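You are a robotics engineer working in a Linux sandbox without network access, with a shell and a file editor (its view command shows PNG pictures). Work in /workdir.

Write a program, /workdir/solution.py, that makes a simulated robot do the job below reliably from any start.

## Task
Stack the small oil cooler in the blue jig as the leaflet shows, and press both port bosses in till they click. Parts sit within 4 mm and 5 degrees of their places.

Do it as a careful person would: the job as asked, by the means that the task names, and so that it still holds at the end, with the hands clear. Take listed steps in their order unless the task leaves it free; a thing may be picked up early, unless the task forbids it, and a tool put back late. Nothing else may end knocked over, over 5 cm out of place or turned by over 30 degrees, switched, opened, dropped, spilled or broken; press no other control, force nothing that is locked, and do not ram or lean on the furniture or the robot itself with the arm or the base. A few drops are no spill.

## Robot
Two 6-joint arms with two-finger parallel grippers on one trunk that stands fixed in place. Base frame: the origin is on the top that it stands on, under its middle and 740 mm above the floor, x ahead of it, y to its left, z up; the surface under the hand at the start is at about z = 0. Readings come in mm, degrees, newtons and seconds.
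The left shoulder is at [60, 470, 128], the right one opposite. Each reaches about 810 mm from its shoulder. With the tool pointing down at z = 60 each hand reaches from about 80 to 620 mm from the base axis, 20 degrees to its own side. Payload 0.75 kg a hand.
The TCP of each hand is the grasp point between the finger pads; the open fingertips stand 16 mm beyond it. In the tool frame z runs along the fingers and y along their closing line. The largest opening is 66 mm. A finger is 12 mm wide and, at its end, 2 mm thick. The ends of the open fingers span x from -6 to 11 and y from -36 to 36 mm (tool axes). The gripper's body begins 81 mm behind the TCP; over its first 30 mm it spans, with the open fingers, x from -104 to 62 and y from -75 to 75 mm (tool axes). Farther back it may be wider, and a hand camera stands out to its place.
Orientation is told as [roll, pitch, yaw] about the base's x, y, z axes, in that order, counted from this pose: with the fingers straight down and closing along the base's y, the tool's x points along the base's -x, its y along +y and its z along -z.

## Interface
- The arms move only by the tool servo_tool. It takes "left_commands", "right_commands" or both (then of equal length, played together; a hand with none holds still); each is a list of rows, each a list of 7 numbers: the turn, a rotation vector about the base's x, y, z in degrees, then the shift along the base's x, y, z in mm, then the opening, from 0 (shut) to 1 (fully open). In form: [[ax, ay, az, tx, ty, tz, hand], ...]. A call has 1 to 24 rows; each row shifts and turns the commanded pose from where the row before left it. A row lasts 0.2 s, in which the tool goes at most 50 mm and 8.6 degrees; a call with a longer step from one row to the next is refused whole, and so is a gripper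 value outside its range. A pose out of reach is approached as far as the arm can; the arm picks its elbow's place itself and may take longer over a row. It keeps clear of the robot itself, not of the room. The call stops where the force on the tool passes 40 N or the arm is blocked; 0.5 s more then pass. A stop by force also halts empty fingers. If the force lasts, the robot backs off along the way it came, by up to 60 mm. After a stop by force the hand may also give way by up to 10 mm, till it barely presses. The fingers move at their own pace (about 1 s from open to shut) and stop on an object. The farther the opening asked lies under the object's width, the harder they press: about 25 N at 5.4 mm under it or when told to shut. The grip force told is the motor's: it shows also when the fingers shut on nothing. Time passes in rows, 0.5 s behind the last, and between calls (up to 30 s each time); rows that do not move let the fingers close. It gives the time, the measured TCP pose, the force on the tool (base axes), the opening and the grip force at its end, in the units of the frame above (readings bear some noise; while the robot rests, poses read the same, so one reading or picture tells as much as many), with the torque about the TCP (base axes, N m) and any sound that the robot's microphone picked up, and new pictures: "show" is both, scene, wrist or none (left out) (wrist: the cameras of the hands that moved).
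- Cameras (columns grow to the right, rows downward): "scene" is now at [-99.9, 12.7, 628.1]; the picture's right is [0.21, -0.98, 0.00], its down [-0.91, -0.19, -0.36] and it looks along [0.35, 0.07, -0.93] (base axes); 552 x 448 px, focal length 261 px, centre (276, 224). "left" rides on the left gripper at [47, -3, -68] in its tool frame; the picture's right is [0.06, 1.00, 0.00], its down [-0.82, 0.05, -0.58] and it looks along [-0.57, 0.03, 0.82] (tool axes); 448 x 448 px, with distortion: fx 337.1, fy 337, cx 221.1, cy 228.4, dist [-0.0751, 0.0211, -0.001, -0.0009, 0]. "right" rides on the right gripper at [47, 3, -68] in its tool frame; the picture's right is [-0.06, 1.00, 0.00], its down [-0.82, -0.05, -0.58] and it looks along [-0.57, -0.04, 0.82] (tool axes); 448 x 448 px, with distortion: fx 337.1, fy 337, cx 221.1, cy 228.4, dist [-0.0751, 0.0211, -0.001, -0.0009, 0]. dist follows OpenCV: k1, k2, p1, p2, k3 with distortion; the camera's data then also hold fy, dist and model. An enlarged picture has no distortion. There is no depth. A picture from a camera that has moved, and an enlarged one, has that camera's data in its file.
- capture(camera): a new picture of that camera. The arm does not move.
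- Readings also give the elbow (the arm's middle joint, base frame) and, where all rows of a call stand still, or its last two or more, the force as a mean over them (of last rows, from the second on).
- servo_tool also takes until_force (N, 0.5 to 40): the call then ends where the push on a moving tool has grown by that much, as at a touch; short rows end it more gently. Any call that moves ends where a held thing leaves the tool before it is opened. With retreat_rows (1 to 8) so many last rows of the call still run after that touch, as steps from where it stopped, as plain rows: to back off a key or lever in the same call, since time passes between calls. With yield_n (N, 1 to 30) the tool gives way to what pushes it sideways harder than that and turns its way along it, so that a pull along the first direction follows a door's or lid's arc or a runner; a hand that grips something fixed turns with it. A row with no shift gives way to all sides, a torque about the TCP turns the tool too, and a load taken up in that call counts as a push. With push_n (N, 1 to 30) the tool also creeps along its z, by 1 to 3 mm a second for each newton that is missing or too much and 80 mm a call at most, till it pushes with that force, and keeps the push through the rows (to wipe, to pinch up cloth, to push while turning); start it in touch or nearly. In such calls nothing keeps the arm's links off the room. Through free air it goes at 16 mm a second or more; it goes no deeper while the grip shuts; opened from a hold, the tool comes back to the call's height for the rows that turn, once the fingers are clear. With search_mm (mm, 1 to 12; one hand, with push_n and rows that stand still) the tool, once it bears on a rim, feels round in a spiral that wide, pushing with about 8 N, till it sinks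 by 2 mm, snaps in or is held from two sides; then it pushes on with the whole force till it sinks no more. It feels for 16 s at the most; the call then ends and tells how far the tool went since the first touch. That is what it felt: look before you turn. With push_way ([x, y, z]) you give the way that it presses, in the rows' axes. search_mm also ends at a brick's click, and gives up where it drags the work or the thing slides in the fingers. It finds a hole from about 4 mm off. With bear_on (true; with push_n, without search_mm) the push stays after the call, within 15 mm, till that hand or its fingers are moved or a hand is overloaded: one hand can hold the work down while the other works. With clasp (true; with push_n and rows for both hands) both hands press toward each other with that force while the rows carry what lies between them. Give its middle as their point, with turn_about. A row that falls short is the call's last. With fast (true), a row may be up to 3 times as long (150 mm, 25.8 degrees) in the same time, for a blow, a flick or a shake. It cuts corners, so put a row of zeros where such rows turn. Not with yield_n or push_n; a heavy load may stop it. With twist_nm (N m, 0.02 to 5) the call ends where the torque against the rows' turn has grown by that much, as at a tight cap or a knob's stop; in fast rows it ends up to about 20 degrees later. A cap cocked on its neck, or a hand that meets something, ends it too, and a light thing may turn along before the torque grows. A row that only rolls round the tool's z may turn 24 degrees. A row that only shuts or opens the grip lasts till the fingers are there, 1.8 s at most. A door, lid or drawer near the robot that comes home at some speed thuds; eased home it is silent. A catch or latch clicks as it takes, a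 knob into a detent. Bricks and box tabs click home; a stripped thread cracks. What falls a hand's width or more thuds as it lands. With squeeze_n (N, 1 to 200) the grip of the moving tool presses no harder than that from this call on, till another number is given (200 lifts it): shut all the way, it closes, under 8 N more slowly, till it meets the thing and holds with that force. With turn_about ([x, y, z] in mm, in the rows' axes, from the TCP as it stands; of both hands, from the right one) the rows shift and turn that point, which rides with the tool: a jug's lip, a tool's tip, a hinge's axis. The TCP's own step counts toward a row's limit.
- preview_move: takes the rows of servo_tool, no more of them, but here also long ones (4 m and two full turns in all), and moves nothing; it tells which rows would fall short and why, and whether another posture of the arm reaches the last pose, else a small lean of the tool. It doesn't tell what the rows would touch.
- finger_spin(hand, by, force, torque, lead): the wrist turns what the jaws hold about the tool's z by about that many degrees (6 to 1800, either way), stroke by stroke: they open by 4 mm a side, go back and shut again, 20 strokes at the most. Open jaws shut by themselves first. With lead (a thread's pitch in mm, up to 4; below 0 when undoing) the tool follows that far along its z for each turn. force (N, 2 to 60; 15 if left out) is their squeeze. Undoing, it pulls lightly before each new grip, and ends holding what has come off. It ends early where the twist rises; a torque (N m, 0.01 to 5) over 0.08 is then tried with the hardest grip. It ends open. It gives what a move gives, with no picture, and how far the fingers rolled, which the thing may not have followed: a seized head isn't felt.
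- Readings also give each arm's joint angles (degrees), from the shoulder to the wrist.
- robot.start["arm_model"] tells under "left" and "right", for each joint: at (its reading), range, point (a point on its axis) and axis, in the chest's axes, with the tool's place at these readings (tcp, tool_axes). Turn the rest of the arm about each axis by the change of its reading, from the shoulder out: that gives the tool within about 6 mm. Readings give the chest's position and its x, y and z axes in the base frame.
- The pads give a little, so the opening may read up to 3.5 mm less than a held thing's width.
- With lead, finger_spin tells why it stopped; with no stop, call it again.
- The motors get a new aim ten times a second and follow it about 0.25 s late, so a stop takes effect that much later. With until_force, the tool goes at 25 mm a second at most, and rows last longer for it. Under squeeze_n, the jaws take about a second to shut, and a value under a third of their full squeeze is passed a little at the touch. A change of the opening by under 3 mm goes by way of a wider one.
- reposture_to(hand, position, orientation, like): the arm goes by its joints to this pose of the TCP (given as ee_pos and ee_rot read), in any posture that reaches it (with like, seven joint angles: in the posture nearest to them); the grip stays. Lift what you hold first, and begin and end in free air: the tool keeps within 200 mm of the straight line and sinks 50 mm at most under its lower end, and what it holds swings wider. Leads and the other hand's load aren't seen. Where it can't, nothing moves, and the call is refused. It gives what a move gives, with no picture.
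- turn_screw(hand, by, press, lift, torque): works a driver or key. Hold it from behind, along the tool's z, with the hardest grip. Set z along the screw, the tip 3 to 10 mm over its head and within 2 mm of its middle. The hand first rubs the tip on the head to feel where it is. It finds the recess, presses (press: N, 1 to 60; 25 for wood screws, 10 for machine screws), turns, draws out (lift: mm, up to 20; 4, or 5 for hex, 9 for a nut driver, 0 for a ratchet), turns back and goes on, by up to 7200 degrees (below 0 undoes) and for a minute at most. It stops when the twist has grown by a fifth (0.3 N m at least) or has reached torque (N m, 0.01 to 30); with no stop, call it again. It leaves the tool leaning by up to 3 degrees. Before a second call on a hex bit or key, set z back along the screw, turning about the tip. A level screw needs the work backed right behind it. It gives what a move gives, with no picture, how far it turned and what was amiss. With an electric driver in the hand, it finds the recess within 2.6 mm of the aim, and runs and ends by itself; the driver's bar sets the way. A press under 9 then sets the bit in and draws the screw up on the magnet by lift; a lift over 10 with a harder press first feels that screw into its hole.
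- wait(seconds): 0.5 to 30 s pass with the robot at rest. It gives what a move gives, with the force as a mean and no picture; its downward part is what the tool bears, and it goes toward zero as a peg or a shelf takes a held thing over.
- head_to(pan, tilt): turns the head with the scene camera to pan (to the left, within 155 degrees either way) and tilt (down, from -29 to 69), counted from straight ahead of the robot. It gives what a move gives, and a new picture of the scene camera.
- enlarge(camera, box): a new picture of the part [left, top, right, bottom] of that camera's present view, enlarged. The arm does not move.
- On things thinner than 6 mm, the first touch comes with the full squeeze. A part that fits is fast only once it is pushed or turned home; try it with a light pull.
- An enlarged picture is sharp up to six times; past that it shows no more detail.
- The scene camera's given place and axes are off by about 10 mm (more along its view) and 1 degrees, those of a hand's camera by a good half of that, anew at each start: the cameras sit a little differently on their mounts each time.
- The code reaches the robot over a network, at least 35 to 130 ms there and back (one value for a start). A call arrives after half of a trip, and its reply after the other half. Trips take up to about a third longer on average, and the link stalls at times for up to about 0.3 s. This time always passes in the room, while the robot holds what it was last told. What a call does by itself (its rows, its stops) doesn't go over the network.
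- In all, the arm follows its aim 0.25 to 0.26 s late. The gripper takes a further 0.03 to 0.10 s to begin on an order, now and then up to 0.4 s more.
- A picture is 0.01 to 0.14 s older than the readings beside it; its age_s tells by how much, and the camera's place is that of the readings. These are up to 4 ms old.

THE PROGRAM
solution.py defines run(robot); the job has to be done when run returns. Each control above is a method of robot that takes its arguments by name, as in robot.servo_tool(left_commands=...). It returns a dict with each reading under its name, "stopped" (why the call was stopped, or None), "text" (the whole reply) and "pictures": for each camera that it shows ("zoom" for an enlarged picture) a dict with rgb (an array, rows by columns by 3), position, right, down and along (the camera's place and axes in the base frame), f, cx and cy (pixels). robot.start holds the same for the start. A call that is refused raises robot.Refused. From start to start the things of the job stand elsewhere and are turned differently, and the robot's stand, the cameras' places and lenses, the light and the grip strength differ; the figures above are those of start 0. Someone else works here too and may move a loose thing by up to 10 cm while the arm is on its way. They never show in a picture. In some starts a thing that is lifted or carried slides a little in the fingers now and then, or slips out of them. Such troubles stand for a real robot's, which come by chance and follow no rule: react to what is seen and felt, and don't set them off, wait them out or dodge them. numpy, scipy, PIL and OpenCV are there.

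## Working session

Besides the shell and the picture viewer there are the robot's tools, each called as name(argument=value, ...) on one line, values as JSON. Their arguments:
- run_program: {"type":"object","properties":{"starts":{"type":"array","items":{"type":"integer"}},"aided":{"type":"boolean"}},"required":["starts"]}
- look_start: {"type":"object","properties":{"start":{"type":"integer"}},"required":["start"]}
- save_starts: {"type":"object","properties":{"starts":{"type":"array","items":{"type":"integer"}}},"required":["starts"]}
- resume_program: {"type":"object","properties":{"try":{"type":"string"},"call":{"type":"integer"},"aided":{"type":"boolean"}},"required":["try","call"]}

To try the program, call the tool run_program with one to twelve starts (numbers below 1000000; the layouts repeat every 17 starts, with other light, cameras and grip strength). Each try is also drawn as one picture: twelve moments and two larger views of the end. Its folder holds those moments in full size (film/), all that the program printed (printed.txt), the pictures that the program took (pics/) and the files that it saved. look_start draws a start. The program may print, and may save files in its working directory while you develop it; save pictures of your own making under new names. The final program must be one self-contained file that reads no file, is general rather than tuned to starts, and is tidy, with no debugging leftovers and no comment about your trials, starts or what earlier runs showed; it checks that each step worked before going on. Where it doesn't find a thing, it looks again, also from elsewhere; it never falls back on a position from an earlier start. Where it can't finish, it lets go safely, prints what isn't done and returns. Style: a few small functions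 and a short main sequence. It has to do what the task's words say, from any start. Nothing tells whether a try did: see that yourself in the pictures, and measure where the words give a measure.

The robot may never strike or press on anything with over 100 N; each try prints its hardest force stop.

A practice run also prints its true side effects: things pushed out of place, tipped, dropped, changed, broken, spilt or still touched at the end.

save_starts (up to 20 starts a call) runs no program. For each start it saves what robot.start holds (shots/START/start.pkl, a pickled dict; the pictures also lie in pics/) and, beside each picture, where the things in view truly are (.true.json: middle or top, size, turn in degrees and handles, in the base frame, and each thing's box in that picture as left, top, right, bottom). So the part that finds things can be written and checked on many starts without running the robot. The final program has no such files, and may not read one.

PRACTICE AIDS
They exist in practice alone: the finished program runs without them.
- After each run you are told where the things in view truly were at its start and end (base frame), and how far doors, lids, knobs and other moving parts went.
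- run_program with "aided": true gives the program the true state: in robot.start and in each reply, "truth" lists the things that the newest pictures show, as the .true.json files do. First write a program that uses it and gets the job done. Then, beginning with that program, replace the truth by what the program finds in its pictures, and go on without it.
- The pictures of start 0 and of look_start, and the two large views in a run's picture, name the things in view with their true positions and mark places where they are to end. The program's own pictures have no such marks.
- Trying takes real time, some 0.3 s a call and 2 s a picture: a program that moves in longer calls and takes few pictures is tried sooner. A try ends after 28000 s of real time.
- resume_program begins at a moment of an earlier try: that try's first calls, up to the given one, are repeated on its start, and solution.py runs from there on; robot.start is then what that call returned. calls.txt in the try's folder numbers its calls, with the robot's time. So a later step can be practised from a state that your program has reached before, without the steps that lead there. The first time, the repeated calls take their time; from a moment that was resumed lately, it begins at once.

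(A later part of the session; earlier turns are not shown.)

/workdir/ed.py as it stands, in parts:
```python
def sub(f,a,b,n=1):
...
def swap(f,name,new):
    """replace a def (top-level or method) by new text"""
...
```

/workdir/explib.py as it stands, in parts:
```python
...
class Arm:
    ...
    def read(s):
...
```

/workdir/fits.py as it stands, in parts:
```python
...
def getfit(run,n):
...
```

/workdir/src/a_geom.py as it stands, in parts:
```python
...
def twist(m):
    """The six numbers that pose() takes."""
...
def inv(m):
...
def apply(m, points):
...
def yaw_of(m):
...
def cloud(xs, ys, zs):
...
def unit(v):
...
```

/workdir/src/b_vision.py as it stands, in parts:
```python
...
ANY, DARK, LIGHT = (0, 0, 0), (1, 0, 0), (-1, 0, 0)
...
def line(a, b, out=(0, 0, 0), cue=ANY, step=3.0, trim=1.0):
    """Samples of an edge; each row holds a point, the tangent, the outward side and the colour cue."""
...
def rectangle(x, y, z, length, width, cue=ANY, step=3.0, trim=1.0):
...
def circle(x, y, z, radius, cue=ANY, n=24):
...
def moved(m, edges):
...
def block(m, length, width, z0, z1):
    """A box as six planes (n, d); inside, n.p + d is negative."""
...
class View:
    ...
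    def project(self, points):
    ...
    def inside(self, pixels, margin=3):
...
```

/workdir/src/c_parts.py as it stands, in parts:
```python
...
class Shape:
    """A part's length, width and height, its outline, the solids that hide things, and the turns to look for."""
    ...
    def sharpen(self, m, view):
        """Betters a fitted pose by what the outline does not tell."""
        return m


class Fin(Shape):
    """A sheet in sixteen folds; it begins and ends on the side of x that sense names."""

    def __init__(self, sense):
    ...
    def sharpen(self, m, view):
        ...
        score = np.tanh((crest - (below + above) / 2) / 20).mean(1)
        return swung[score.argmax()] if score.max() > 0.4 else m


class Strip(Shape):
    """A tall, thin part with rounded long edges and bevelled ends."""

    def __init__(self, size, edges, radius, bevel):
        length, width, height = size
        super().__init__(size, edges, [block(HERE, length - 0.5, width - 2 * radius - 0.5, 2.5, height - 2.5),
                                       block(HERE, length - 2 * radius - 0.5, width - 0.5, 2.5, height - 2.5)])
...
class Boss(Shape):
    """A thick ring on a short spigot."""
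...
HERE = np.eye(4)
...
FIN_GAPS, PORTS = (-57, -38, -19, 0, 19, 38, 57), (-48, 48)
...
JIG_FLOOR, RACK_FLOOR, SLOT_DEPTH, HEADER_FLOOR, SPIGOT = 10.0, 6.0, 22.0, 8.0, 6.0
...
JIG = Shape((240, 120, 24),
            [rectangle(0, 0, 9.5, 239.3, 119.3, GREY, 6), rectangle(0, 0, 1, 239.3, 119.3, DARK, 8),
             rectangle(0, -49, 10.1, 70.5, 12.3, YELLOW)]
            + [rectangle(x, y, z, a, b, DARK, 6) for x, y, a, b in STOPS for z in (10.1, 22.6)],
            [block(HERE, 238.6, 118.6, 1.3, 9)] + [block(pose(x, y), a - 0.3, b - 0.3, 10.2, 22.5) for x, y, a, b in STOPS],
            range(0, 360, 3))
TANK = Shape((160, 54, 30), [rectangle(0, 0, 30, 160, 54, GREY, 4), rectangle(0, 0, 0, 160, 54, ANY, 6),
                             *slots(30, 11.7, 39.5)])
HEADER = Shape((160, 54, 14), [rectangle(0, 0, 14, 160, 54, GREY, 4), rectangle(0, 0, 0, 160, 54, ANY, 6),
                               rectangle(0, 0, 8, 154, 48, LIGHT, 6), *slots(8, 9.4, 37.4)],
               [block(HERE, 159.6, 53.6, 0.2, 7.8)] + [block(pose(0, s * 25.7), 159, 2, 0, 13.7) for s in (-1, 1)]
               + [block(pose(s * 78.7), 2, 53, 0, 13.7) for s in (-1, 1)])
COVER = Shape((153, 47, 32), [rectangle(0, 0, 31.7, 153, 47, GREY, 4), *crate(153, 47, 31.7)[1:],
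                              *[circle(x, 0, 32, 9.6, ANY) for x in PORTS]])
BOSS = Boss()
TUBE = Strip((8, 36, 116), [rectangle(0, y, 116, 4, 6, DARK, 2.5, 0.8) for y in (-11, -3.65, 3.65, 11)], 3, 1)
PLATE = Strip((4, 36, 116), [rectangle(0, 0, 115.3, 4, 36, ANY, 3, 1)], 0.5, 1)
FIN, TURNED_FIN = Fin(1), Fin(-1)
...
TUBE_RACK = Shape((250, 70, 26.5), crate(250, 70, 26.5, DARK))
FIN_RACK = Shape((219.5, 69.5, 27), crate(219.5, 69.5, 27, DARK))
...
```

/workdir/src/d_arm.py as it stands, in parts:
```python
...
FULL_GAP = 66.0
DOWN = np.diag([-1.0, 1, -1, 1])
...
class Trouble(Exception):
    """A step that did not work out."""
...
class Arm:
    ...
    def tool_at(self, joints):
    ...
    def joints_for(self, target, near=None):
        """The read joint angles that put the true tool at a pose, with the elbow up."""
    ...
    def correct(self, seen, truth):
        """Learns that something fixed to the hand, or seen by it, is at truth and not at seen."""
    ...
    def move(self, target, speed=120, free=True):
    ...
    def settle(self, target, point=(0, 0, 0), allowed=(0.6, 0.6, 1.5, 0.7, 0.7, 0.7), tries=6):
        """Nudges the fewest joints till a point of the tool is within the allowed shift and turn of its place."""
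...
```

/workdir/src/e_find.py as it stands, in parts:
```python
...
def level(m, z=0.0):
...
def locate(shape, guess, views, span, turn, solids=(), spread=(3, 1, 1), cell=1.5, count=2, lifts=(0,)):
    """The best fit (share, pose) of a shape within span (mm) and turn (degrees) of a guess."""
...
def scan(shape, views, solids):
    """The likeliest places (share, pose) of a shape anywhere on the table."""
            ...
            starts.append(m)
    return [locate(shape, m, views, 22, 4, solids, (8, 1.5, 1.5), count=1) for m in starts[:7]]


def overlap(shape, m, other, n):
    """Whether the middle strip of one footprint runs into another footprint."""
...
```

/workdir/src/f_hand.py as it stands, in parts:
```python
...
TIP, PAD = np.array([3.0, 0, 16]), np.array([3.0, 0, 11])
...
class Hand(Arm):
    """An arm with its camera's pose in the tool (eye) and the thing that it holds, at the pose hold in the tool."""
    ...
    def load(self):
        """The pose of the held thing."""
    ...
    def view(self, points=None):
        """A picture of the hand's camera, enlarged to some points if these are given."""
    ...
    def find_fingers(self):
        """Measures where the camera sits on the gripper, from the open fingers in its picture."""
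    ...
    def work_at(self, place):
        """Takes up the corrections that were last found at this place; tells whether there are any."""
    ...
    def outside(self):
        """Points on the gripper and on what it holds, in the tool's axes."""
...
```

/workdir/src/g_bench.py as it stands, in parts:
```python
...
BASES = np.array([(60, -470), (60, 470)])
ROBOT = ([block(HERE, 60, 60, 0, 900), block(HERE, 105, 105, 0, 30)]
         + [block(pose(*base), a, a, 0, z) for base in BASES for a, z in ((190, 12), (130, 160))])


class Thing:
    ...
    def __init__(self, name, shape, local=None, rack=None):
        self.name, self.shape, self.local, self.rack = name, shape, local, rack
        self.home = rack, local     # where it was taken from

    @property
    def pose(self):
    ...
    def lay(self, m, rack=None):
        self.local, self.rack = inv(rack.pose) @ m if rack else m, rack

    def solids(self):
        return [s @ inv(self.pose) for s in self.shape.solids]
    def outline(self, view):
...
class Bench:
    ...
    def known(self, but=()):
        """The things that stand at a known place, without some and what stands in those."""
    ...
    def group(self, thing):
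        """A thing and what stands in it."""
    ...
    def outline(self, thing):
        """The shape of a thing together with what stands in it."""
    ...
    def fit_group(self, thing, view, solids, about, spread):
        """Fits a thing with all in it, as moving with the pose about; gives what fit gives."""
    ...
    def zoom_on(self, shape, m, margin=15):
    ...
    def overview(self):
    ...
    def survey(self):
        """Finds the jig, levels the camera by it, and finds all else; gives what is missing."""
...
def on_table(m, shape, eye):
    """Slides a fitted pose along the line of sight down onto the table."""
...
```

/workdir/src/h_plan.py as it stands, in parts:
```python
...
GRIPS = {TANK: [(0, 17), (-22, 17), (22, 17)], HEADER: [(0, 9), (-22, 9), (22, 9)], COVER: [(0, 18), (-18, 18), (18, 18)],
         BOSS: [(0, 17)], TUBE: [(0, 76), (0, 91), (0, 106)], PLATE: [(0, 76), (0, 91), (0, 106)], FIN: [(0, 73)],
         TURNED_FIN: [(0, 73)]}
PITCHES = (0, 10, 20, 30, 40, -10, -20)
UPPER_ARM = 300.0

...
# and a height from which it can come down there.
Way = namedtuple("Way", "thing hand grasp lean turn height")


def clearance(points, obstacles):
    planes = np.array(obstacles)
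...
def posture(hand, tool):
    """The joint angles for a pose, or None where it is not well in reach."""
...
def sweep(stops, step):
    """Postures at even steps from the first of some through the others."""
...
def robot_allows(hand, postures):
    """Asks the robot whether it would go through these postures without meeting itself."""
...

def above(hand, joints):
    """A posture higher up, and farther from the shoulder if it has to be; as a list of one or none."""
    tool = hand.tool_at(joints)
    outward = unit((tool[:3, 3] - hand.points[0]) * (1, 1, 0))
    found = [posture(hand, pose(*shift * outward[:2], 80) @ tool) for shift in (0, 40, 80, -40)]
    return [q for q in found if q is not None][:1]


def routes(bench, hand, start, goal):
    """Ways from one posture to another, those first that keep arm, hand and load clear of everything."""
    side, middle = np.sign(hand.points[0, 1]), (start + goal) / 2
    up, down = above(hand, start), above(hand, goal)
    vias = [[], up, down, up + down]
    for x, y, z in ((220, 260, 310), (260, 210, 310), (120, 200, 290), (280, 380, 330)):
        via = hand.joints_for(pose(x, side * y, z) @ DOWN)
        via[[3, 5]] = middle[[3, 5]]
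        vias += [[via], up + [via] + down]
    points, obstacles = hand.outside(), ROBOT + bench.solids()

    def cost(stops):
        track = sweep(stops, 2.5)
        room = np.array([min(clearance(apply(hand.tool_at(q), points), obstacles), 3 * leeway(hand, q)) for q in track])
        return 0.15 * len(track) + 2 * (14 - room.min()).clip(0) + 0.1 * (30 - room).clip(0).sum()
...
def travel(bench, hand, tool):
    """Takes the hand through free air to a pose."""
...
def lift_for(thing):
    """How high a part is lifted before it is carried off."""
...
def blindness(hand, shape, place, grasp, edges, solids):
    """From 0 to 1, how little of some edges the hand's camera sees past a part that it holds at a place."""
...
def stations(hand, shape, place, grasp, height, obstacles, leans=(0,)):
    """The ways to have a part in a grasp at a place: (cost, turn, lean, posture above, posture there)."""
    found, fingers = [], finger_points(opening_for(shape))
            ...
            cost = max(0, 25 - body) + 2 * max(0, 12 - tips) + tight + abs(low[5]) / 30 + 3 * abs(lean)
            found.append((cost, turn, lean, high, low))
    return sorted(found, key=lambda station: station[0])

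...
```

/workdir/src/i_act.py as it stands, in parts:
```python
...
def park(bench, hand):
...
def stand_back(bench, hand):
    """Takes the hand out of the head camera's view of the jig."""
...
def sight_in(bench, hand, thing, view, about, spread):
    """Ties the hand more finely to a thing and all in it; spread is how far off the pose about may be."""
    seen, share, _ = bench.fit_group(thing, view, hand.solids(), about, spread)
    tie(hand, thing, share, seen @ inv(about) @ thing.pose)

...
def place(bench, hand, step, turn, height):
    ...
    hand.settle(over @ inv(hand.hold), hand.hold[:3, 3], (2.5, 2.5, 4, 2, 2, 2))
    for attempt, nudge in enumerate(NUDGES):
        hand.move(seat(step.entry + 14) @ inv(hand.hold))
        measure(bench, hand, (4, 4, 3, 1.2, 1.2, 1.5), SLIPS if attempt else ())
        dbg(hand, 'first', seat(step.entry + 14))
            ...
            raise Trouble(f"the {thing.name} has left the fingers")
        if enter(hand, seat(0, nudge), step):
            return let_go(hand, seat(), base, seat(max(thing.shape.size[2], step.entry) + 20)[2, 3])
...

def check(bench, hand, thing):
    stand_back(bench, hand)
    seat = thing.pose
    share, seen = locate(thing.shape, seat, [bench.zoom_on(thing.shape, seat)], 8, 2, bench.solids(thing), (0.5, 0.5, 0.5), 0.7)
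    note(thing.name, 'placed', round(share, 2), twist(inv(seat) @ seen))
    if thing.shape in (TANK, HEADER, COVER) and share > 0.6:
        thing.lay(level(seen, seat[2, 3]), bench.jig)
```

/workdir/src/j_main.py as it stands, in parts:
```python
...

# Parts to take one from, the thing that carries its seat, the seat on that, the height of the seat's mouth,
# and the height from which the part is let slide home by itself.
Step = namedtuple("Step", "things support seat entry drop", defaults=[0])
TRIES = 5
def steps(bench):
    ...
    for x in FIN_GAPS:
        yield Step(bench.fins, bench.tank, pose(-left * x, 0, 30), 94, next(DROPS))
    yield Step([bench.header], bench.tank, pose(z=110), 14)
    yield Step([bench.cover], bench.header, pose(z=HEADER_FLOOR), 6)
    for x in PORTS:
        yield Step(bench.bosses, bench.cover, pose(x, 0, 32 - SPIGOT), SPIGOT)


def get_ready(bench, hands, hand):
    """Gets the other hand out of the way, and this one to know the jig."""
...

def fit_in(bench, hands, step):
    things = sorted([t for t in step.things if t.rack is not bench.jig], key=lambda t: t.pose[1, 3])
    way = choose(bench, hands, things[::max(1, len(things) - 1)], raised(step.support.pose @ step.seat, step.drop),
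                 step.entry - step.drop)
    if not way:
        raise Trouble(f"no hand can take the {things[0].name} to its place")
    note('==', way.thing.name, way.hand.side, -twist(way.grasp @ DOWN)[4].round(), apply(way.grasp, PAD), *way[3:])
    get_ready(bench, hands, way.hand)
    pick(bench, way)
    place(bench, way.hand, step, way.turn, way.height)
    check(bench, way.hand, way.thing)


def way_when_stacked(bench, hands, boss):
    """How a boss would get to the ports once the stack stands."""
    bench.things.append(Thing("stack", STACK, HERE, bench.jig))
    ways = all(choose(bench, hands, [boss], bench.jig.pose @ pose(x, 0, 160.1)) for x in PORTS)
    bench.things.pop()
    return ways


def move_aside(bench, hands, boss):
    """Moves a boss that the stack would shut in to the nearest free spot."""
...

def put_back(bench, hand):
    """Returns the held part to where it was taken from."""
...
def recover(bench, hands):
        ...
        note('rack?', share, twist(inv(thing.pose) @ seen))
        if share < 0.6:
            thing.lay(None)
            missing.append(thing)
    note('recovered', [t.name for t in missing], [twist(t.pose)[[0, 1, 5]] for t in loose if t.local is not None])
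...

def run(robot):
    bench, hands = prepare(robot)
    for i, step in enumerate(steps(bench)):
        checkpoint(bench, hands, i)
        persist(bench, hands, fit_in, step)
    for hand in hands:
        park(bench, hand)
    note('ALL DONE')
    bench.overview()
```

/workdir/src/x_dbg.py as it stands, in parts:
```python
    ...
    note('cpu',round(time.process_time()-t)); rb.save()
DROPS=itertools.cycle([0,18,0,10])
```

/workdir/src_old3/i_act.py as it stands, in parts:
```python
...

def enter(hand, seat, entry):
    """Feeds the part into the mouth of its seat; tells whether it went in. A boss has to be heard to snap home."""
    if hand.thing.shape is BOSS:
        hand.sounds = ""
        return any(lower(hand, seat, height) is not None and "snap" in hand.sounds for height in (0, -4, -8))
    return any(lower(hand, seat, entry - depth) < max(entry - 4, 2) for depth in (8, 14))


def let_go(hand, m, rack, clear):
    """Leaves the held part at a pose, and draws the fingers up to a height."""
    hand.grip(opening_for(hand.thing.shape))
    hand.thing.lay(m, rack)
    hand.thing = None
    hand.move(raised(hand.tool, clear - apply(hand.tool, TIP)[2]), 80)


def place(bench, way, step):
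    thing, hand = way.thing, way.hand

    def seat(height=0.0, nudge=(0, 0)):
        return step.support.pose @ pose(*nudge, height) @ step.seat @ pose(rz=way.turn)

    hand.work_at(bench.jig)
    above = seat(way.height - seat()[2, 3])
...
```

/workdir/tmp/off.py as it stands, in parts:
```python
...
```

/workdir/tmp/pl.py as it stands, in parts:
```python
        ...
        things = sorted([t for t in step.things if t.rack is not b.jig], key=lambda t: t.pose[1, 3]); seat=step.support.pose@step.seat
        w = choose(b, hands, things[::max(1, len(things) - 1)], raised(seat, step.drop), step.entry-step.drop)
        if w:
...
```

```bash
cd /workdir; python3 - <<'E'
import glob,collections,numpy as np
S=collections.defaultdict(list)
for f in glob.glob('runs/02[67]*/log.txt'):
    prev=None
    for l in open(f):
        w=l.split()
        if len(w)<3: continue
        if w[1]=='==': name=w[2]
        if w[1]=='gripped': S[name].append(prev)
        if w[2]=='fit_group': prev=float(w[3])
        if w[2]=='visit': S['visit'].append(float(w[3]))
for k,v in S.items(): print(k,np.sort(v)[:14])
E
cat > tmp/e.py <<'E'
from ed import *
swap('h_plan.py','above','''
def above(hand, joints):
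    """A posture higher up, and farther from the shoulder if it has to be; as a list of one or none."""
    tool = hand.tool_at(joints)
    outward = unit((tool[:3, 3] - hand.points[0]) * (1, 1, 0))
    found = [posture(hand, pose(*shift * outward[:2], 80) @ tool) for shift in (0, 40, 80, -40)]
    return [q for q in found if q is not None][:1]


def folded(joints):
    """The posture, on the same heading, in which the arm swings over the work and past the trunk."""
    return np.array([joints[0], -11, 93, 0, 96, joints[5]])
''')
sub('h_plan.py','''    side, middle = np.sign(hand.points[0, 1]), (start + goal) / 2
    up, down = above(hand, start), above(hand, goal)
    vias = [[], up, down, up + down]
    for x, y, z in ((220, 260, 310), (260, 210, 310), (120, 200, 290), (280, 380, 330)):
        via = hand.joints_for(pose(x, side * y, z) @ DOWN)
        via[[3, 5]] = middle[[3, 5]]
        vias += [[via], up + [via] + down]
''','''    middles = [], [folded(start)], [folded(goal)], [folded((start + goal) / 2)], [folded(start), folded(goal)]
    vias = [sum(parts, []) for parts in itertools.product(([], above(hand, start)), middles, ([], above(hand, goal)))]
''')
sub('h_plan.py','''        track = sweep(stops, 2.5)
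''','''        track = sweep(stops, 3)
''')
swap('h_plan.py','choose','''
def reachable(hand, high, low, margin):
    """Whether the robot would take the hand to a station, with some margin to all sides."""
    tool = hand.tool_at(low)
    around = [posture(hand, pose(margin * x, margin * y, -margin / 3) @ tool) for x, y in ((1, 0), (0, 1), (-1, 0), (0, -1))]
    return all(q is not None for q in around) and robot_allows(
        hand, sweep([hand.joints, folded(hand.joints), folded(high), high], 30) + around)


def choose(bench, hands, things, seat, entry=0, grips=None):
    """Picks one of some like parts, and the hand and the grasp by which it gets to a seat; None if there is no way."""
    shape, near = things[0].shape, [t for t in bench.group(bench.jig) if t not in things]
    height = max([t.pose[2, 3] + t.shape.size[2] for t in near] + [seat[2, 3]]) + 18 if entry else lift_for(things[0])
    marks, solids, ways = moved(bench.jig.pose, bench.outline(bench.jig).edges), bench.solids(*things), []
    for hand, pitch, (rank, (x, z)) in itertools.product(hands, PITCHES, enumerate(grips or GRIPS[shape])):
        grasp = pose(x, 0, z, ry=-pitch) @ DOWN @ pose(*-PAD)
        hand.work_at(bench.jig)
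        ends = stations(hand, shape, seat, grasp, height, solids)
        if entry:
            ends = sorted(end._replace(cost=end.cost + 45 * blindness(
                hand, shape, seat @ pose(z=entry + 4, rz=end.turn), grasp, marks, solids)) for end in ends)
        for thing in things if ends else []:
            hand.work_at(thing.rack or thing)
            starts = stations(hand, shape, thing.pose, grasp, lift_for(thing), bench.solids(thing), (0, -5, 5))
            cost = abs(pitch - 4) * 0.6 + 4 * rank + 5 * hand.parked
            ways += [(cost + a.cost + b.cost, thing, hand, grasp, a, b) for a in starts[:8] for b in ends[:4]]
    verdicts = {}
    for margin, (_, thing, hand, grasp, start, end) in itertools.product((14, 7, 2), sorted(ways, key=lambda way: way[0])):
        for station in start, end:
            if (id(station), margin) not in verdicts:
                verdicts[id(station), margin] = reachable(hand, station.high, station.low, margin)
            if not verdicts[id(station), margin]:
                break
        else:
            thing.local = thing.local @ pose(rz=start.turn)
            return Way(thing, hand, grasp, start.lean, end.turn, height)
    return None
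''')
sub('h_plan.py','''Way = namedtuple("Way", "thing hand grasp lean turn height")
''','''Way = namedtuple("Way", "thing hand grasp lean turn height")
# One way to hold a part at a place: the part's turn, the hand's lean, and the postures above the place and at it.
Station = namedtuple("Station", "cost turn lean high low")
''')
sub('h_plan.py','found.append((cost, turn, lean, high, low))','found.append(Station(cost, turn, lean, high, low))')
sub('h_plan.py','return sorted(found, key=lambda station: station[0])','return sorted(found)')
sub('h_plan.py','"""The ways to have a part in a grasp at a place: (cost, turn, lean, posture above, posture there)."""','"""The stations for a part in a grasp at a place, the best first."""')
# steps without drop
sub('j_main.py','''# Parts to take one from, the thing that carries its seat, the seat on that, the height of the seat's mouth,
# and the height from which the part is let slide home by itself.
Step = namedtuple("Step", "things support seat entry drop", defaults=[0])''','''# Parts to take one from, the thing that carries its seat, the seat on that, and the height of the seat's mouth.
Step = namedtuple("Step", "things support seat entry")''')
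sub('j_main.py',', 94, next(DROPS))',', 94)')
sub('j_main.py','''raised(step.support.pose @ step.seat, step.drop),
                 step.entry - step.drop)''','step.support.pose @ step.seat, step.entry)')
sub('j_main.py','bench.jig.pose @ pose(x, 0, 160.1))','bench.jig.pose @ pose(x, 0, 160.1), SPIGOT)')
sub('x_dbg.py','DROPS=itertools.cycle([0,18,0,10])\n','')
E
PYTHONPATH=. python3 tmp/e.py; sed -i 's/raised(seat, step.drop), step.entry-step.drop)/seat, step.entry)/' tmp/pl.py
cat > tmp/mc.py <<'E'
exec(open('/workdir/tmp/lay.py').read())
import time
SV[5]['fins']=pose(275,-296,0,rz=110)
rng=np.random.default_rng(int(sys.argv[1])); N=int(sys.argv[2]); bad=[]; tot=0
def rim(t):
    if t.shape is BOSS: return apply(t.pose,circle(0,0,5,13.2)[:,:3])
    return apply(t.pose,rectangle(0,0,5,*t.shape.size[:2],step=8,trim=0)[:,:3])
for n in [int(a) for a in sys.argv[3:]]:
    b,hands=layout(n)
    for step in steps(b):
        things=[t for t in step.things if t.rack is not b.jig]; seat=step.support.pose@step.seat; t=things[0]
        if not t.rack:
            old=t.pose; k=0
            for _ in range(200):
                a=rng.uniform(0,6.283); r=rng.uniform(45,100); t.lay(pose(r*np.cos(a),r*np.sin(a))@old@pose(rz=rng.uniform(-10,10))); p=rim(t)
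                if clearance(p,b.solids(t))<8 or np.linalg.norm(p[:,None,:2]-BASES,axis=2).min()<62 or np.linalg.norm(p[:,:2],axis=1).min()<55 or p[:,0].min()<b.jig.pose[0,3]-280: continue
                tot+=1; k+=1
                if not choose(b,hands,[t],seat,step.entry):
                    bad.append((n,t.name,t.pose)); print(n,t.name,twist(t.pose)[[0,1,5]],'things',clearance(p,b.solids(t)).round(),'base',np.linalg.norm(p[:,None,:2]-BASES,axis=2).min().round(),'trunk',np.linalg.norm(p[:,:2],axis=1).min().round(),flush=True)
                if k==N: break
            t.lay(old)
        t.lay(seat,b.jig)
print(len(bad),'of',tot); pickle.dump(bad,open(f'/workdir/tmp/mc{sys.argv[1]}.pkl','wb'))
E
(timeout 560 python3 tmp/mc.py 1 3 0 1 2 3 4 5 6 7 > tmp/pl1.txt 2>&1 &) ; timeout 560 python3 tmp/mc.py 2 3 8 9 10 11 12 13 14 15 16 > tmp/pl2.txt 2>&1; sleep 5; cat tmp/pl1.txt tmp/pl2.txt
```

```text
visit [0.26 0.27 0.27 0.27 0.29 0.46 0.49 0.51 0.51 0.63 0.68 0.7  0.7  0.71]
aside [0.74 0.82 0.85 0.9 ]
lower [0.74 0.79 0.8  0.81 0.84 0.84 0.85 0.86 0.86 0.86 0.87 0.91]
tube [0.54 0.55 0.57 0.58 0.59 0.59 0.6  0.6  0.6  0.61 0.62 0.62 0.62 0.63]
side [0.62 0.62 0.62 0.65 0.65 0.67 0.68 0.68 0.7  0.7  0.7  0.71 0.72 0.72]
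fin [0.7  0.7  0.72 0.73 0.74 0.77 0.78 0.78 0.79 0.79 0.8  0.8  0.81 0.81]
header [0.7  0.83 0.83 0.84 0.85 0.85 0.86 0.87 0.87 0.89]
upper [0.87 0.88 0.88 0.88 0.89 0.9  0.9  0.91 0.92]
boss [0.77 0.77 0.78 0.8  0.8  0.82 0.82 0.82 0.82 0.83 0.83 0.83 0.83 0.83]
1 lower tank [222.8 295.4  86.3] things 11.0 base 171.0 trunk 292.0
1 lower tank [171.4 424.6  78.8] things 22.0 base 91.0 trunk 375.0
3 boss 2 [144.1 447.    9.3] things 101.0 base 74.0 trunk 456.0
4 lower tank [117.4 275.2  84.1] things 21.0 base 121.0 trunk 216.0
4 boss 2 [461.4 105.8   8.1] things 36.0 base 529.0 trunk 460.0
5 of 120
10 upper tank [ 405.1 -258.    28.8] things 12.0 base 328.0 trunk 428.0
10 boss 2 [ 62.4 394.1   2.4] things 105.0 base 63.0 trunk 386.0
2 of 135
```

```bash
cd /workdir; cat > tmp/e.py <<'E'
from ed import *
# wider options for moving aside
sub('h_plan.py','''PITCHES = (0, 10, 20, 30, 40, -10, -20)
''','''PITCHES, LEANS = (0, 10, 20, 30, 40, -10, -20), (0, -5, 5)
''')
sub('h_plan.py','''def choose(bench, hands, things, seat, entry=0, grips=None):
    """Picks one of some like parts, and the hand and the grasp by which it gets to a seat; None if there is no way."""
    shape, near = things[0].shape, [t for t in bench.group(bench.jig) if t not in things]
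    height = max([t.pose[2, 3] + t.shape.size[2] for t in near] + [seat[2, 3]]) + 18 if entry else lift_for(things[0])
''','''def choose(bench, hands, things, seat, entry):
    """Picks one of some like parts, and the hand and the grasp by which it gets to a seat; None if there is no way.

    A seat with no entry is a spot on the table, for which awkward grasps will do as well.
    """
    shape, near = things[0].shape, [t for t in bench.group(bench.jig) if t not in things]
    height = max([t.pose[2, 3] + t.shape.size[2] for t in near] + [seat[2, 3]]) + 18
    grips, pitches, leans = GRIPS[shape], PITCHES, LEANS
    if not entry:
        grips = grips + [(x, grips[0][1]) for x in (-42, 42, -62, 62) if shape is not BOSS]
        height, pitches, leans = lift_for(things[0]), pitches + (50, -30), leans + (-12, 12)
''')
sub('h_plan.py','itertools.product(hands, PITCHES, enumerate(grips or GRIPS[shape]))','itertools.product(hands, pitches, enumerate(grips))')
sub('h_plan.py','bench.solids(thing), (0, -5, 5))','bench.solids(thing), leans)')
swap('j_main.py','fit_in','''
def fit_in(bench, hands, step):
    """Does one step of the leaflet."""
    things = sorted([t for t in step.things if t.rack is not bench.jig], key=lambda t: t.pose[1, 3])
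    things = things[::max(1, len(things) - 1)]

    def plan():
        return choose(bench, hands, things, step.support.pose @ step.seat, step.entry)

    way = plan()
    if not way and not things[0].rack:
        move_aside(bench, hands, things[0], plan)
        way = plan()
    if not way:
        raise Trouble(f"no hand can take the {things[0].name} to its place")
    note('==', way.thing.name, way.hand.side, -twist(way.grasp @ DOWN)[4].round(), apply(way.grasp, PAD), *way[3:])
    make_room(bench, hands, way.hand)
    pick(bench, way)
    place(bench, way.hand, step, way.turn, way.height)
    check(bench, way.hand, way.thing)
''')
swap('j_main.py','get_ready','''
def make_room(bench, hands, hand):
    for other in hands:
        if other is not hand:
            park(bench, other)


def free_spots(bench, thing, served):
    """Poses of a part in the clear, the nearest first, at which served gives a way for it."""
    old, obstacles = thing.pose, ROBOT + bench.solids(thing)
    spots = [pose(x, y, rz=yaw_of(old)) for x, y, _ in cloud(range(-20, 361, 25), range(-350, 351, 25), [0])]
    spots = [spot for spot in spots if clearance(apply(spot, thing.shape.corners), obstacles) > 35]
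    for spot in sorted(spots, key=lambda spot: np.linalg.norm(spot - old))[:40:2]:
        thing.lay(spot)
        good = served()
        thing.lay(old)
        if good:
            yield spot


def move_aside(bench, hands, thing, served):
    """Moves a part that is shut in to a spot where it can be taken."""
    for spot in itertools.islice(free_spots(bench, thing, served), 3):
        way = choose(bench, hands, [thing], spot, 0)
        if way:
            note('== aside', way.hand.side, thing.name, -twist(way.grasp @ DOWN)[4].round(), apply(way.grasp, PAD), way.lean, twist(thing.pose), twist(spot))
            make_room(bench, hands, way.hand)
            pick(bench, way)
            return set_down(bench, way.hand, spot @ pose(rz=way.turn))
''')
import re
s=open('src/j_main.py').read()
a=s.index('def move_aside(bench, hands, boss):'); b=s.index('def put_back')
s=s[:a]+'''def free_boss(bench, hands, boss):
    """Moves a boss away from where the stack would shut it in."""
    if not way_when_stacked(bench, hands, boss):
        move_aside(bench, hands, boss, lambda: way_when_stacked(bench, hands, boss))


'''+s[b:]
open('src/j_main.py','w').write(s)
E
PYTHONPATH=. python3 tmp/e.py
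cat > tmp/mc2.py <<'E'
exec(open('/workdir/tmp/lay.py').read())
import time
def pick(*a): pass
def make_room(*a): pass
def set_down(b,h,m): print('   ok')
for n,name,m in pickle.load(open(f'/workdir/tmp/mc{sys.argv[1]}.pkl','rb')):
    b,hands=layout(n); t0=time.time()
    for step in steps(b):
        things=[t for t in step.things if t.rack is not b.jig]; seat=step.support.pose@step.seat; t=things[0]
        if t.name==name:
            t.lay(m); print(n,name,twist(m)[[0,1,5]]); move_aside(b,hands,t,lambda:choose(b,hands,[t],seat,step.entry)); print('  t',round(time.time()-t0)); break
        t.lay(seat,b.jig)
E
(python3 tmp/mc2.py 1 > tmp/pl1.txt 2>&1 &) ; python3 tmp/mc2.py 2; sleep 45; cat tmp/pl1.txt
```

```text
10 upper tank [ 405.1 -258.    28.8]
== aside right upper tank 10.0 [-62.   0.  18.] 0 [ 405.1 -258.     0.     0.     0.    28.8] [ 355.  -325.     0.     0.     0.    28.8]
   ok
  t 2
10 boss 2 [ 62.4 394.1   2.4]
  t 11
1 lower tank [222.8 295.4  86.3]
== aside left lower tank -20.0 [62.  0. 17.] 5 [222.8 295.4   0.    0.    0.   86.3] [  5.  250.    0.    0.    0.   86.3]
   ok
  t 4
1 lower tank [171.4 424.6  78.8]
== aside left lower tank 10.0 [-62.   0.  17.] -5 [171.4 424.6   0.    0.    0.   78.8] [ 30.  225.    0.    0.    0.   78.8]
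   ok
  t 2
3 boss 2 [144.1 447.    9.3]
  t 15
4 lower tank [117.4 275.2  84.1]
== aside left lower tank -0.0 [ 0.  0. 17.] -12 [117.4 275.2   0.   -0.   -0.  -95.9] [ 80.  250.    0.    0.    0.   84.1]
   ok
  t 2
4 boss 2 [461.4 105.8   8.1]
  t 13
```

```bash
cd /workdir; grep -B1 "fin strip . placed" runs/027_start15/log.txt runs/027_start14/log.txt| grep check | awk '{print $1,$2,$4}' | tr '\n' ';'; python3 fits.py 027_start15 3 1.0 139 181 027_start14:153 raw
```

```text
runs/027_start15/log.txt-343 fit134 0.93;runs/027_start15/log.txt-371 fit142 0.92;runs/027_start15/log.txt-402 fit150 0.91;runs/027_start15/log.txt-429 fit158 0.9;runs/027_start15/log.txt-456 fit166 0.9;runs/027_start15/log.txt-484 fit174 0.91;runs/027_start15/log.txt-514 fit182 0.47;runs/027_start14/log.txt-495 fit143 0.92;runs/027_start14/log.txt-523 fit151 0.92;runs/027_start14/log.txt-551 fit160 0.91;runs/027_start14/log.txt-579 fit170 0.87;runs/027_start14/log.txt-607 fit178 0.87;runs/027_start14/log.txt-636 fit187 0.9;runs/027_start14/log.txt-672 fit206 0.89;
```

```bash
cd /workdir; python3 fits.py 027_start15 3 1.0 134 182 027_start14:170 raw
```

```text
(no output)
```

View /workdir/tmp/a.png

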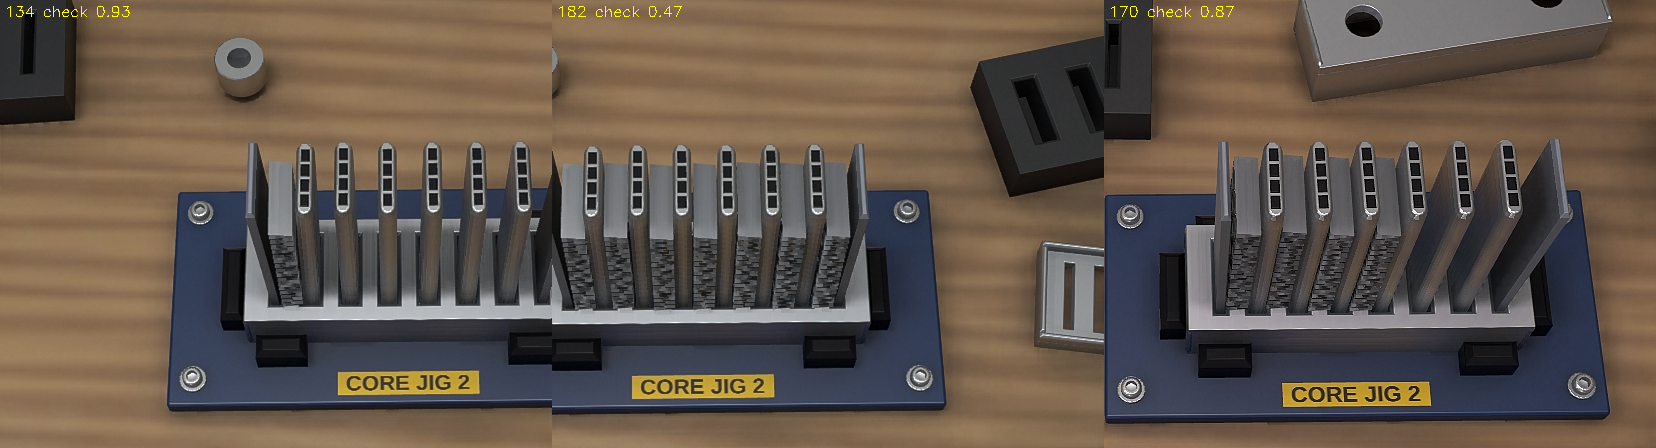

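```bash
cd /workdir; cat > tmp/ck.py <<'E'
exec(open('/workdir/tmp/off.py').read())
import collections,fits as F
R=collections.defaultdict(list)
SH=dict(lower=TANK,tube=TUBE,side=PLATE,fin=FIN,header=HEADER,upper=COVER,boss=BOSS)
def rough(m,view):
    side=np.sign(apply(inv(m),view.camera[:3,3])[1])
    p=view.project(apply(m,cloud((-2,0,2),[18*side],np.arange(15,70,1.25)))).astype('f4')
    L=cv2.remap(view.lab[...,0],p.reshape(3,-1,2),None,cv2.INTER_LINEAR)
    return np.median(abs(L[:,2:]-L[:,:-2]))
for run in sys.argv[1:]:
  for dd in sorted(glob.glob(f'runs/{run}*')):
    prev=None; lines=open(dd+'/log.txt').read().split('\n')
    for a,b in zip(lines,lines[1:]):
        w=a.split()
        if len(w)>2 and w[2]=='check':
            d=F.getfit(dd,int(w[1][3:])); name=b.split()[1]; shape=SH[name]; m=d['guess']
            for tag,v in (('in',d['view']),('out',prev)):
                if v is None or not v.inside(v.project(apply(m,shape.corners))).mean()>0.9: continue
                seen,share,_=fit(shape.outline(apply(inv(m),v.camera[:3,3])),m,v,d['solids'],shape.solids,(2,2,0.5,0.5,0.5,1))
                R[name,tag].append(share)
                if tag=='in': R[name,'off'].append(abs(twist(inv(m)@seen)[:2]).max())
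                if name=='fin': R['rough',tag].append(rough(m,v))
            prev=d['view']
for k in sorted(R): print(k,len(R[k]),np.percentile(R[k],[0,5,50,95,100]).round(2).tolist())
E
python3 tmp/ck.py 027 026
```

```text
('boss', 'in') 15 [0.73, 0.81, 0.88, 0.91, 0.91]
('boss', 'off') 15 [0.25, 0.41, 0.71, 3.53, 3.55]
('boss', 'out') 10 [0.08, 0.08, 0.16, 0.18, 0.19]
('fin', 'in') 77 [0.45, 0.84, 0.9, 0.93, 0.94]
('fin', 'off') 77 [0.11, 0.39, 1.23, 2.6, 4.38]
('fin', 'out') 77 [0.09, 0.3, 0.55, 0.76, 0.78]
('header', 'in') 9 [0.82, 0.83, 0.86, 0.88, 0.88]
('header', 'off') 9 [0.38, 0.44, 0.68, 2.24, 2.7]
('lower', 'in') 12 [0.59, 0.59, 0.62, 0.7, 0.75]
('lower', 'off') 12 [0.09, 0.14, 0.53, 0.59, 0.61]
('rough', 'in') 77 [1.23, 11.3, 17.64, 38.18, 44.03]
('rough', 'out') 77 [0.72, 0.8, 1.57, 2.44, 2.69]
('side', 'in') 24 [0.46, 0.5, 0.87, 0.9, 0.91]
('side', 'off') 24 [0.17, 0.23, 0.93, 2.14, 2.69]
('side', 'out') 2 [0.12, 0.12, 0.16, 0.19, 0.2]
('tube', 'in') 72 [0.73, 0.75, 0.8, 0.86, 0.89]
('tube', 'off') 72 [0.11, 0.17, 0.44, 0.99, 1.36]
('tube', 'out') 72 [0.08, 0.09, 0.18, 0.26, 0.37]
('upper', 'in') 9 [0.84, 0.85, 0.88, 0.91, 0.92]
('upper', 'off') 9 [0.22, 0.24, 0.58, 1.1, 1.33]
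('upper', 'out') 9 [0.16, 0.17, 0.21, 0.31, 0.31]
```

```bash
cd /workdir; cat > tmp/ln.py <<'E'
exec(open('/workdir/tmp/off.py').read())
import fits as F
for dd in sorted(glob.glob('runs/027*')):
    lines=open(dd+'/log.txt').read().split('\n'); out=[]; tries=[]; jig=None
    for a,b in zip(lines,lines[1:]):
        w=a.split()
        if len(w)>2 and w[1]=='==': n=0; lags=[]
        if len(w)>2 and w[1]=='lowered' and w[2]=='80': lags.append(a.split('err [')[1].split(']')[0].split()[:3:2])
        if len(w)>2 and w[2]=='check':
            d=F.getfit(dd,int(w[1][3:])); name=b.split()[1]; m=d['guess']; v=d['view']
            if name=='lower': tank=m
            if name=='side':
                seen,share,_=fit(PLATE.outline(apply(inv(m),v.camera[:3,3])),m,v,d['solids'],PLATE.solids,(0.7,0.7,0.5,0.7,2,1))
                x0=apply(inv(tank)@m,(0,0,116))[0]; x=apply(inv(tank)@seen,(0,0,116))[0]
                out.append(f'plate y{m[1,3]-tank[1,3]:.0f} outward {abs(x)-abs(x0):.1f} ({share:.2f})')
            if name=='fin' and (len(lags)>1 or abs(m[1,3]-tank[1,3])>50): out.append(f'fin y{m[1,3]-tank[1,3]:.0f} '+' '.join('/'.join(l) for l in lags))
    print(dd[5:],' | '.join(out))
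E
python3 tmp/ln.py
```

```text
027_start1 plate y-64 outward -0.2 (0.88) | plate y65 outward 2.0 (0.88) | fin y58 1.5/71.9 | fin y-56 -2.2/77.
027_start12 plate y-64 outward 1.7 (0.87) | plate y64 outward -0.1 (0.87)
027_start13 plate y-65 outward -1.3 (0.42) | plate y64 outward 2.4 (0.80) | fin y57 0.6/80.7 | fin y-38 3.8/91.7 -1.1/79.6 | fin y-57 2.9/88.8 0.1/80.
027_start14 plate y-64 outward 1.9 (0.86) | plate y64 outward 0.1 (0.48) | fin y57 0.6/78.6 | fin y-57 3.9/90.4 0.4/79.1
027_start15 plate y-65 outward 1.4 (0.87) | plate y64 outward 1.1 (0.50) | fin y57 -0.7/78. | fin y-57 -0.8/79.6
027_start16 plate y-65 outward 1.1 (0.49) | plate y64 outward -0.1 (0.86) | fin y57 -0.1/81.3 | fin y-57 -0.3/78.5
027_start7 plate y-64 outward -1.8 (0.88) | plate y65 outward 2.0 (0.90) | fin y57 -1.6/78.8 | fin y-57 1.7/94.1 0.1/93.3 -0.6/77.5
027_start9 plate y-64 outward -2.0 (0.88) | plate y65 outward -2.0 (0.57) | fin y58 1.9/79.6 | fin y-56 2.9/94.3 0.9/95.6 -0.4/80.6
```

```bash
cd /workdir; cat > tmp/e.py <<'E'
from ed import *
# parts
sub('c_parts.py','''        """Betters a fitted pose by what the outline does not tell."""
        return m
''','''        """Betters a fitted pose by what the outline does not tell."""
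        return m

    def shows(self, m, view, share):
        """Whether the part is there, given the share of its outline that was found."""
        return share > 0.38
''')
sub('c_parts.py','''        return swung[score.argmax()] if score.max() > 0.4 else m
''','''        return swung[score.argmax()] if score.max() > 0.4 else m

    def shows(self, m, view, share):
        """The folds look mottled from the side, where an empty gap is smooth."""
        side = np.sign(apply(inv(m), view.camera[:3, 3])[1])
        pixels = view.project(apply(m, cloud((-2, 0, 2), [18 * side], np.arange(25, 72, 1.25)))).astype("f4")
        light = cv2.remap(view.lab[..., 0], pixels.reshape(3, -1, 2), None, cv2.INTER_LINEAR)
        return share > 0.82 or np.median(abs(light[:, 2:] - light[:, :-2])) > 5
''')
sub('c_parts.py','''BOSS = Boss()
''','''SEATED_COVER = Shape(COVER.size, [line((-74, s * 23.5, 31.7), (74, s * 23.5, 31.7), step=4) for s in (-1, 1)]
                     + [circle(x, 0, 32, 9.6, DARK, 48) for x in PORTS])
BOSS = Boss()
''')
sub('j_main.py','''    yield Step([bench.cover], bench.header, pose(z=HEADER_FLOOR), 6)
''','''    yield Step([bench.cover], bench.header, pose(z=HEADER_FLOOR), 6)
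    bench.cover.shape = SEATED_COVER
''')
# bench
sub('g_bench.py','''ROBOT = ([block(HERE, 60, 60, 0, 900), block(HERE, 105, 105, 0, 30)]
         + [block(pose(*base), a, a, 0, z) for base in BASES for a, z in ((190, 12), (130, 160))])
''','''FEET = [block(pose(*base), a, a, 0, z) for base in BASES for a, z in ((190, 12), (130, 160))]
ROBOT = FEET + [block(HERE, 60, 60, 0, 900), block(HERE, 105, 105, 0, 30)]
''')
sub('g_bench.py','''        self.home = rack, local     # where it was taken from
''','''        self.home = rack, local     # where it was taken from
        self.spot = np.zeros(3)     # where it was last
''')
sub('g_bench.py','''        self.local, self.rack = inv(rack.pose) @ m if rack else m, rack
''','''        self.local, self.rack = inv(rack.pose) @ m if rack else m, rack
        self.spot = self.spot if m is None else m[:3, 3]
''')
swap('g_bench.py','find','''
    def find(self, things, views, solids=()):
        """Looks for the things all over the table; the best fits take their places first. Gives those not found."""
        shapes, solids = {thing: self.outline(thing) for thing in things}, [*solids, *FEET, *self.solids(*things)]
        fits = {shape: scan(shape, views, solids) for shape in set(shapes.values())}
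        for thing in things:
            thing.lay(None)
        for share, m, thing in sorted([(*fit, t) for t in things for fit in fits[shapes[t]]], key=lambda fit: -fit[0]):
            if thing.local is None and share > (0.45 if thing in self.racks else 0.68) and not any(
                    overlap(thing.shape, m, t.shape, t.pose) or overlap(t.shape, t.pose, thing.shape, m)
                    for t in self.known([self.leaflet, self.wall])):
                thing.lay(on_table(m, thing.shape, views[0].camera[:3, 3]))
        return [thing for thing in things if thing.local is None]

    def shows(self, thing):
        """Whether the head camera sees a part where it is taken to be; gives the pose that it sees, or None."""
        shape, m = thing.shape, thing.pose
        view = self.zoom_on(shape, m)
        seen, share, _ = fit(shape.outline(apply(inv(m), view.camera[:3, 3])), m, view, self.solids(thing), shape.solids,
                             (2.5, 2.5, 0.5, 0.5, 1, 1))
        return seen if shape.shows(m, view, share) else None
''')
sub('e_find.py','''    return [locate(shape, m, views, 22, 4, solids, (8, 1.5, 1.5), count=1) for m in starts[:7]]
''','''    fits = [locate(shape, m, views, 22, 4, solids, (8, 1.5, 1.5), count=1) for m in starts[:7]]
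    seen = [len(views[-1].sight(moved(m, shape.edges), solids)[0]) / len(shape.edges) for _, m in fits]
    return [(share * min(1, part / 0.4), m) for (share, m), part in zip(fits, seen)]
''')
# acting
swap('i_act.py','tie','''
def tie(hand, thing, share, seen, least):
    """Ties the hand's readings to a thing that its camera has seen at some pose."""
    if share < (0.35 if thing.shape in (JIG, TUBE_RACK, FIN_RACK) else least):
        raise Trouble(f"the {hand.side} hand does not see the {thing.name} where it was")
    hand.correct(seen, thing.pose)
''')
sub('i_act.py','tie(hand, thing, share, seen @ inv(about) @ thing.pose)','tie(hand, thing, share, seen @ inv(about) @ thing.pose, 0.62)')
swap('i_act.py','visit','''
def look_at(bench, hand, point, yaw, size):
    """Takes the hand to where its camera sees a thing of some size at a point; gives the picture."""
    for turn, pitch, distance in itertools.product((0, 35, -35, 180), (-10, 0, -25, 15, -40), (2.3, 2.9)):
        sight = hand.eye[:3, 3] + (distance + size / 400) * (TIP - hand.eye[:3, 3])
        tool = pose(*point, rz=yaw + turn) @ pose(ry=-pitch) @ DOWN @ pose(*-sight)
        joints = posture(hand, tool)
        if (joints is not None and clearance(apply(tool, hand.outside()), ROBOT + bench.solids()) > 25
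                and reachable(hand, joints, joints, 0)):
            hand.opening = FULL_GAP
            travel(bench, hand, tool)
            return hand.view()
    return None


def visit(bench, hand, thing, yaw):
    """Ties the hand to a thing by a view of the whole of it, unless it has been there before."""
    if hand.work_at(thing):
        return
    shape = bench.outline(thing)
    view = look_at(bench, hand, apply(thing.pose, (0, 0, shape.edges[:, 2].mean())), yaw, shape.size[0])
    if not view:
        raise Trouble(f"the {hand.side} hand gets no view of the {thing.name}")
    solids = hand.solids() + FEET + bench.solids(thing)
    tie(hand, thing, *locate(shape, thing.pose, [view], 55, 8, solids, (8, 3, 3), lifts=(-12, 0, 12)), 0.5)
    if shape is not thing.shape:
        view.camera = hand.tool @ hand.eye
        sight_in(bench, hand, thing, view, raised(thing.pose, shape.size[2]), (4, 4, 5, 2, 2, 1))
''')
sub('i_act.py','bench.fit_group(thing, view, hand.solids(), about, spread)','bench.fit_group(thing, view, hand.solids() + FEET, about, spread)')
swap('i_act.py','enter','''
def enter(hand, seat, entry):
    """Feeds the part into its seat by stages; tells whether it got home."""
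    if lower(hand, seat, entry - 14) > entry - min(6, entry / 2):
        return False
    if entry > 40:
        if lower(hand, seat, 20, 50) > 28:
            return False
        hand.settle(raised(seat, 20) @ inv(hand.hold), hand.hold[:3, 3] + (0, 0, -40), (0.7, 3, 4, 2, 1, 2))
    return lower(hand, seat, -2, 40) < 8


def press_in(hand, seat):
    """Presses a boss into its port, harder once it has entered; tells whether it was heard to snap."""
    hand.sounds = ""
    lower(hand, seat, SPIGOT + 1.5)
    hand.settle(raised(seat, SPIGOT + 1.5) @ inv(hand.hold), hand.hold[:3, 3], (0.4, 0.4, 1.5, 1, 1, 3), 3)
    for height in (0, -5, -9, -13):
        reached = lower(hand, seat, height)
        if "snap" in hand.sounds or height < 0 and reached > SPIGOT - 2:
            break
    return "snap" in hand.sounds
''')
sub('i_act.py','''        hand.move(seat(step.entry + 14) @ inv(hand.hold))
''','''        hand.move(pose(*aside) @ seat(step.entry + 14) @ inv(hand.hold))
''')
sub('i_act.py','''    for attempt, nudge in enumerate(NUDGES):
''','''    # A boss would hide its port, so it first hovers beside it.
    aside = 22 * (thing.shape is BOSS) * unit(-hand.tool[:3, 0] * (1, 1, 0))
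    for attempt, nudge in enumerate(NUDGES):
''')
sub('i_act.py','        if enter(hand, seat(0, nudge), step):','        if press_in(hand, seat(0, nudge)) if thing.shape is BOSS else enter(hand, seat(0, nudge), step.entry):')
swap('i_act.py','check','''
def check(bench, hand, thing):
    """Makes sure that the part has stayed in its seat, and takes note of how a broad one lies."""
    stand_back(bench, hand)
    seat, seen = thing.pose, bench.shows(thing)
    if seen is None:
        park(bench, hand)
        seen = bench.shows(thing)
    if seen is None:
        thing.lay(None)
        raise Trouble(f"the {thing.name} is not in its place")
    note(thing.name, 'placed', 1, twist(inv(seat) @ seen))
    if thing.shape in (TANK, HEADER, COVER):
        thing.lay(level(seen, seat[2, 3]), bench.jig)
''')
swap('j_main.py','recover','''
def search(bench, hands, missing):
    """Looks with the hands' cameras for things that the head camera did not find, first where they were last."""
    spots = list(cloud((40, 190, 330), (-320, -110, 110, 320), [0]))
    while missing and spots:
        spots.sort(key=lambda spot: -np.linalg.norm(spot - missing[0].spot))
        spot = spots.pop()
        hand = hands[int(spot[1] < 0)]
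        make_room(bench, hands, hand)
        hand.work_at(bench.jig)
        view = look_at(bench, hand, spot, np.degrees(np.arctan2(*(spot - hand.points[0])[1::-1])), 200)
        if view:
            missing = bench.find(missing, [view], hand.solids())
    if missing:
        raise Trouble(f"the {missing[0].name} is nowhere to be seen")


def recover(bench, hands):
    """Frees the hands after a mishap, and looks anew for the parts."""
    free_hands(bench, hands)
    loose = [t for t in bench.loose if not t.rack]
    for hand, thing in itertools.product(hands, loose):
        hand.fixes.pop(thing, None)
    search(bench, hands, bench.find(loose, bench.overview()))
    note('recovered', [twist(t.pose)[[0, 1, 5]] for t in loose])
    for thing in [t for t in bench.things if t.local is None and t.home[0]]:
        thing.rack, thing.local = thing.home
        if bench.shows(thing) is None:
            thing.lay(None)
            raise Trouble(f"the {thing.name} has fallen")
''')
swap('j_main.py','prepare','''
def get_bearings(bench, hands):
    """Finds everything on the table, and ties both hands to the empty jig."""
    for hand in hands:
        park(bench, hand)
        note(hand.find_fingers())
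    missing = bench.survey()
    note('missing', [t.name for t in missing])
    note(*[f"{t.name}{twist(t.pose)[[0, 1, 5]].round()}" for t in bench.known() if not t.rack])
    for hand, other in (hands[::-1], hands):
        park(bench, other)
        visit(bench, hand, bench.jig, 90 * -np.sign(hand.points[0, 1]))
    search(bench, hands, [thing for thing in missing if thing is not bench.leaflet])
''')
swap('j_main.py','run','''
def run(robot):
    bench = Bench(robot)
    hands = [Hand(robot, side, bench.wall) for side in ("left", "right")]
    try:
        persist(bench, hands, get_bearings)
        for boss in bench.bosses:
            persist(bench, hands, free_boss, boss)
        for i, step in enumerate(steps(bench)):
            checkpoint(bench, hands, i)
            persist(bench, hands, fit_in, step)
        print("The cooler is stacked, and both bosses have clicked in.")
        note('ALL DONE')
    except (Trouble, robot.Refused) as trouble:
        left = [t.name for t in bench.loose + bench.tubes + bench.plates + bench.fins if t.rack is not bench.jig]
        print(f"Not finished: {trouble}. Not in place: {', '.join(left)}.")
    free_hands(bench, hands)
    bench.overview()
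''')
sub('g_bench.py','''        if share < 0.6:
            return [self.jig]
''','''        if share < 0.6:
            raise Trouble("the jig is nowhere to be seen")
''')
E
PYTHONPATH=. python3 tmp/e.py; grep -n "def settle" -A8 src/d_arm.py | head -12
```

```text
163:    def settle(self, target, point=(0, 0, 0), allowed=(0.6, 0.6, 1.5, 0.7, 0.7, 0.7), tries=6):
164-        """Nudges the fewest joints till a point of the tool is within the allowed shift and turn of its place."""
165-        for _ in range(tries):
166-            tool, jacobian = self.tool, self.forward(self.joints + self.bias)[1]
167-            error = offset(tool @ pose(*point), target @ pose(*point)) / allowed
168-            if abs(error).max() < 1:
169-                break
170-            jacobian[:3] += np.cross(jacobian[3:].T * DEG, tool[:3, :3] @ point).T
171-            jacobian /= np.array(allowed)[:, None]
```

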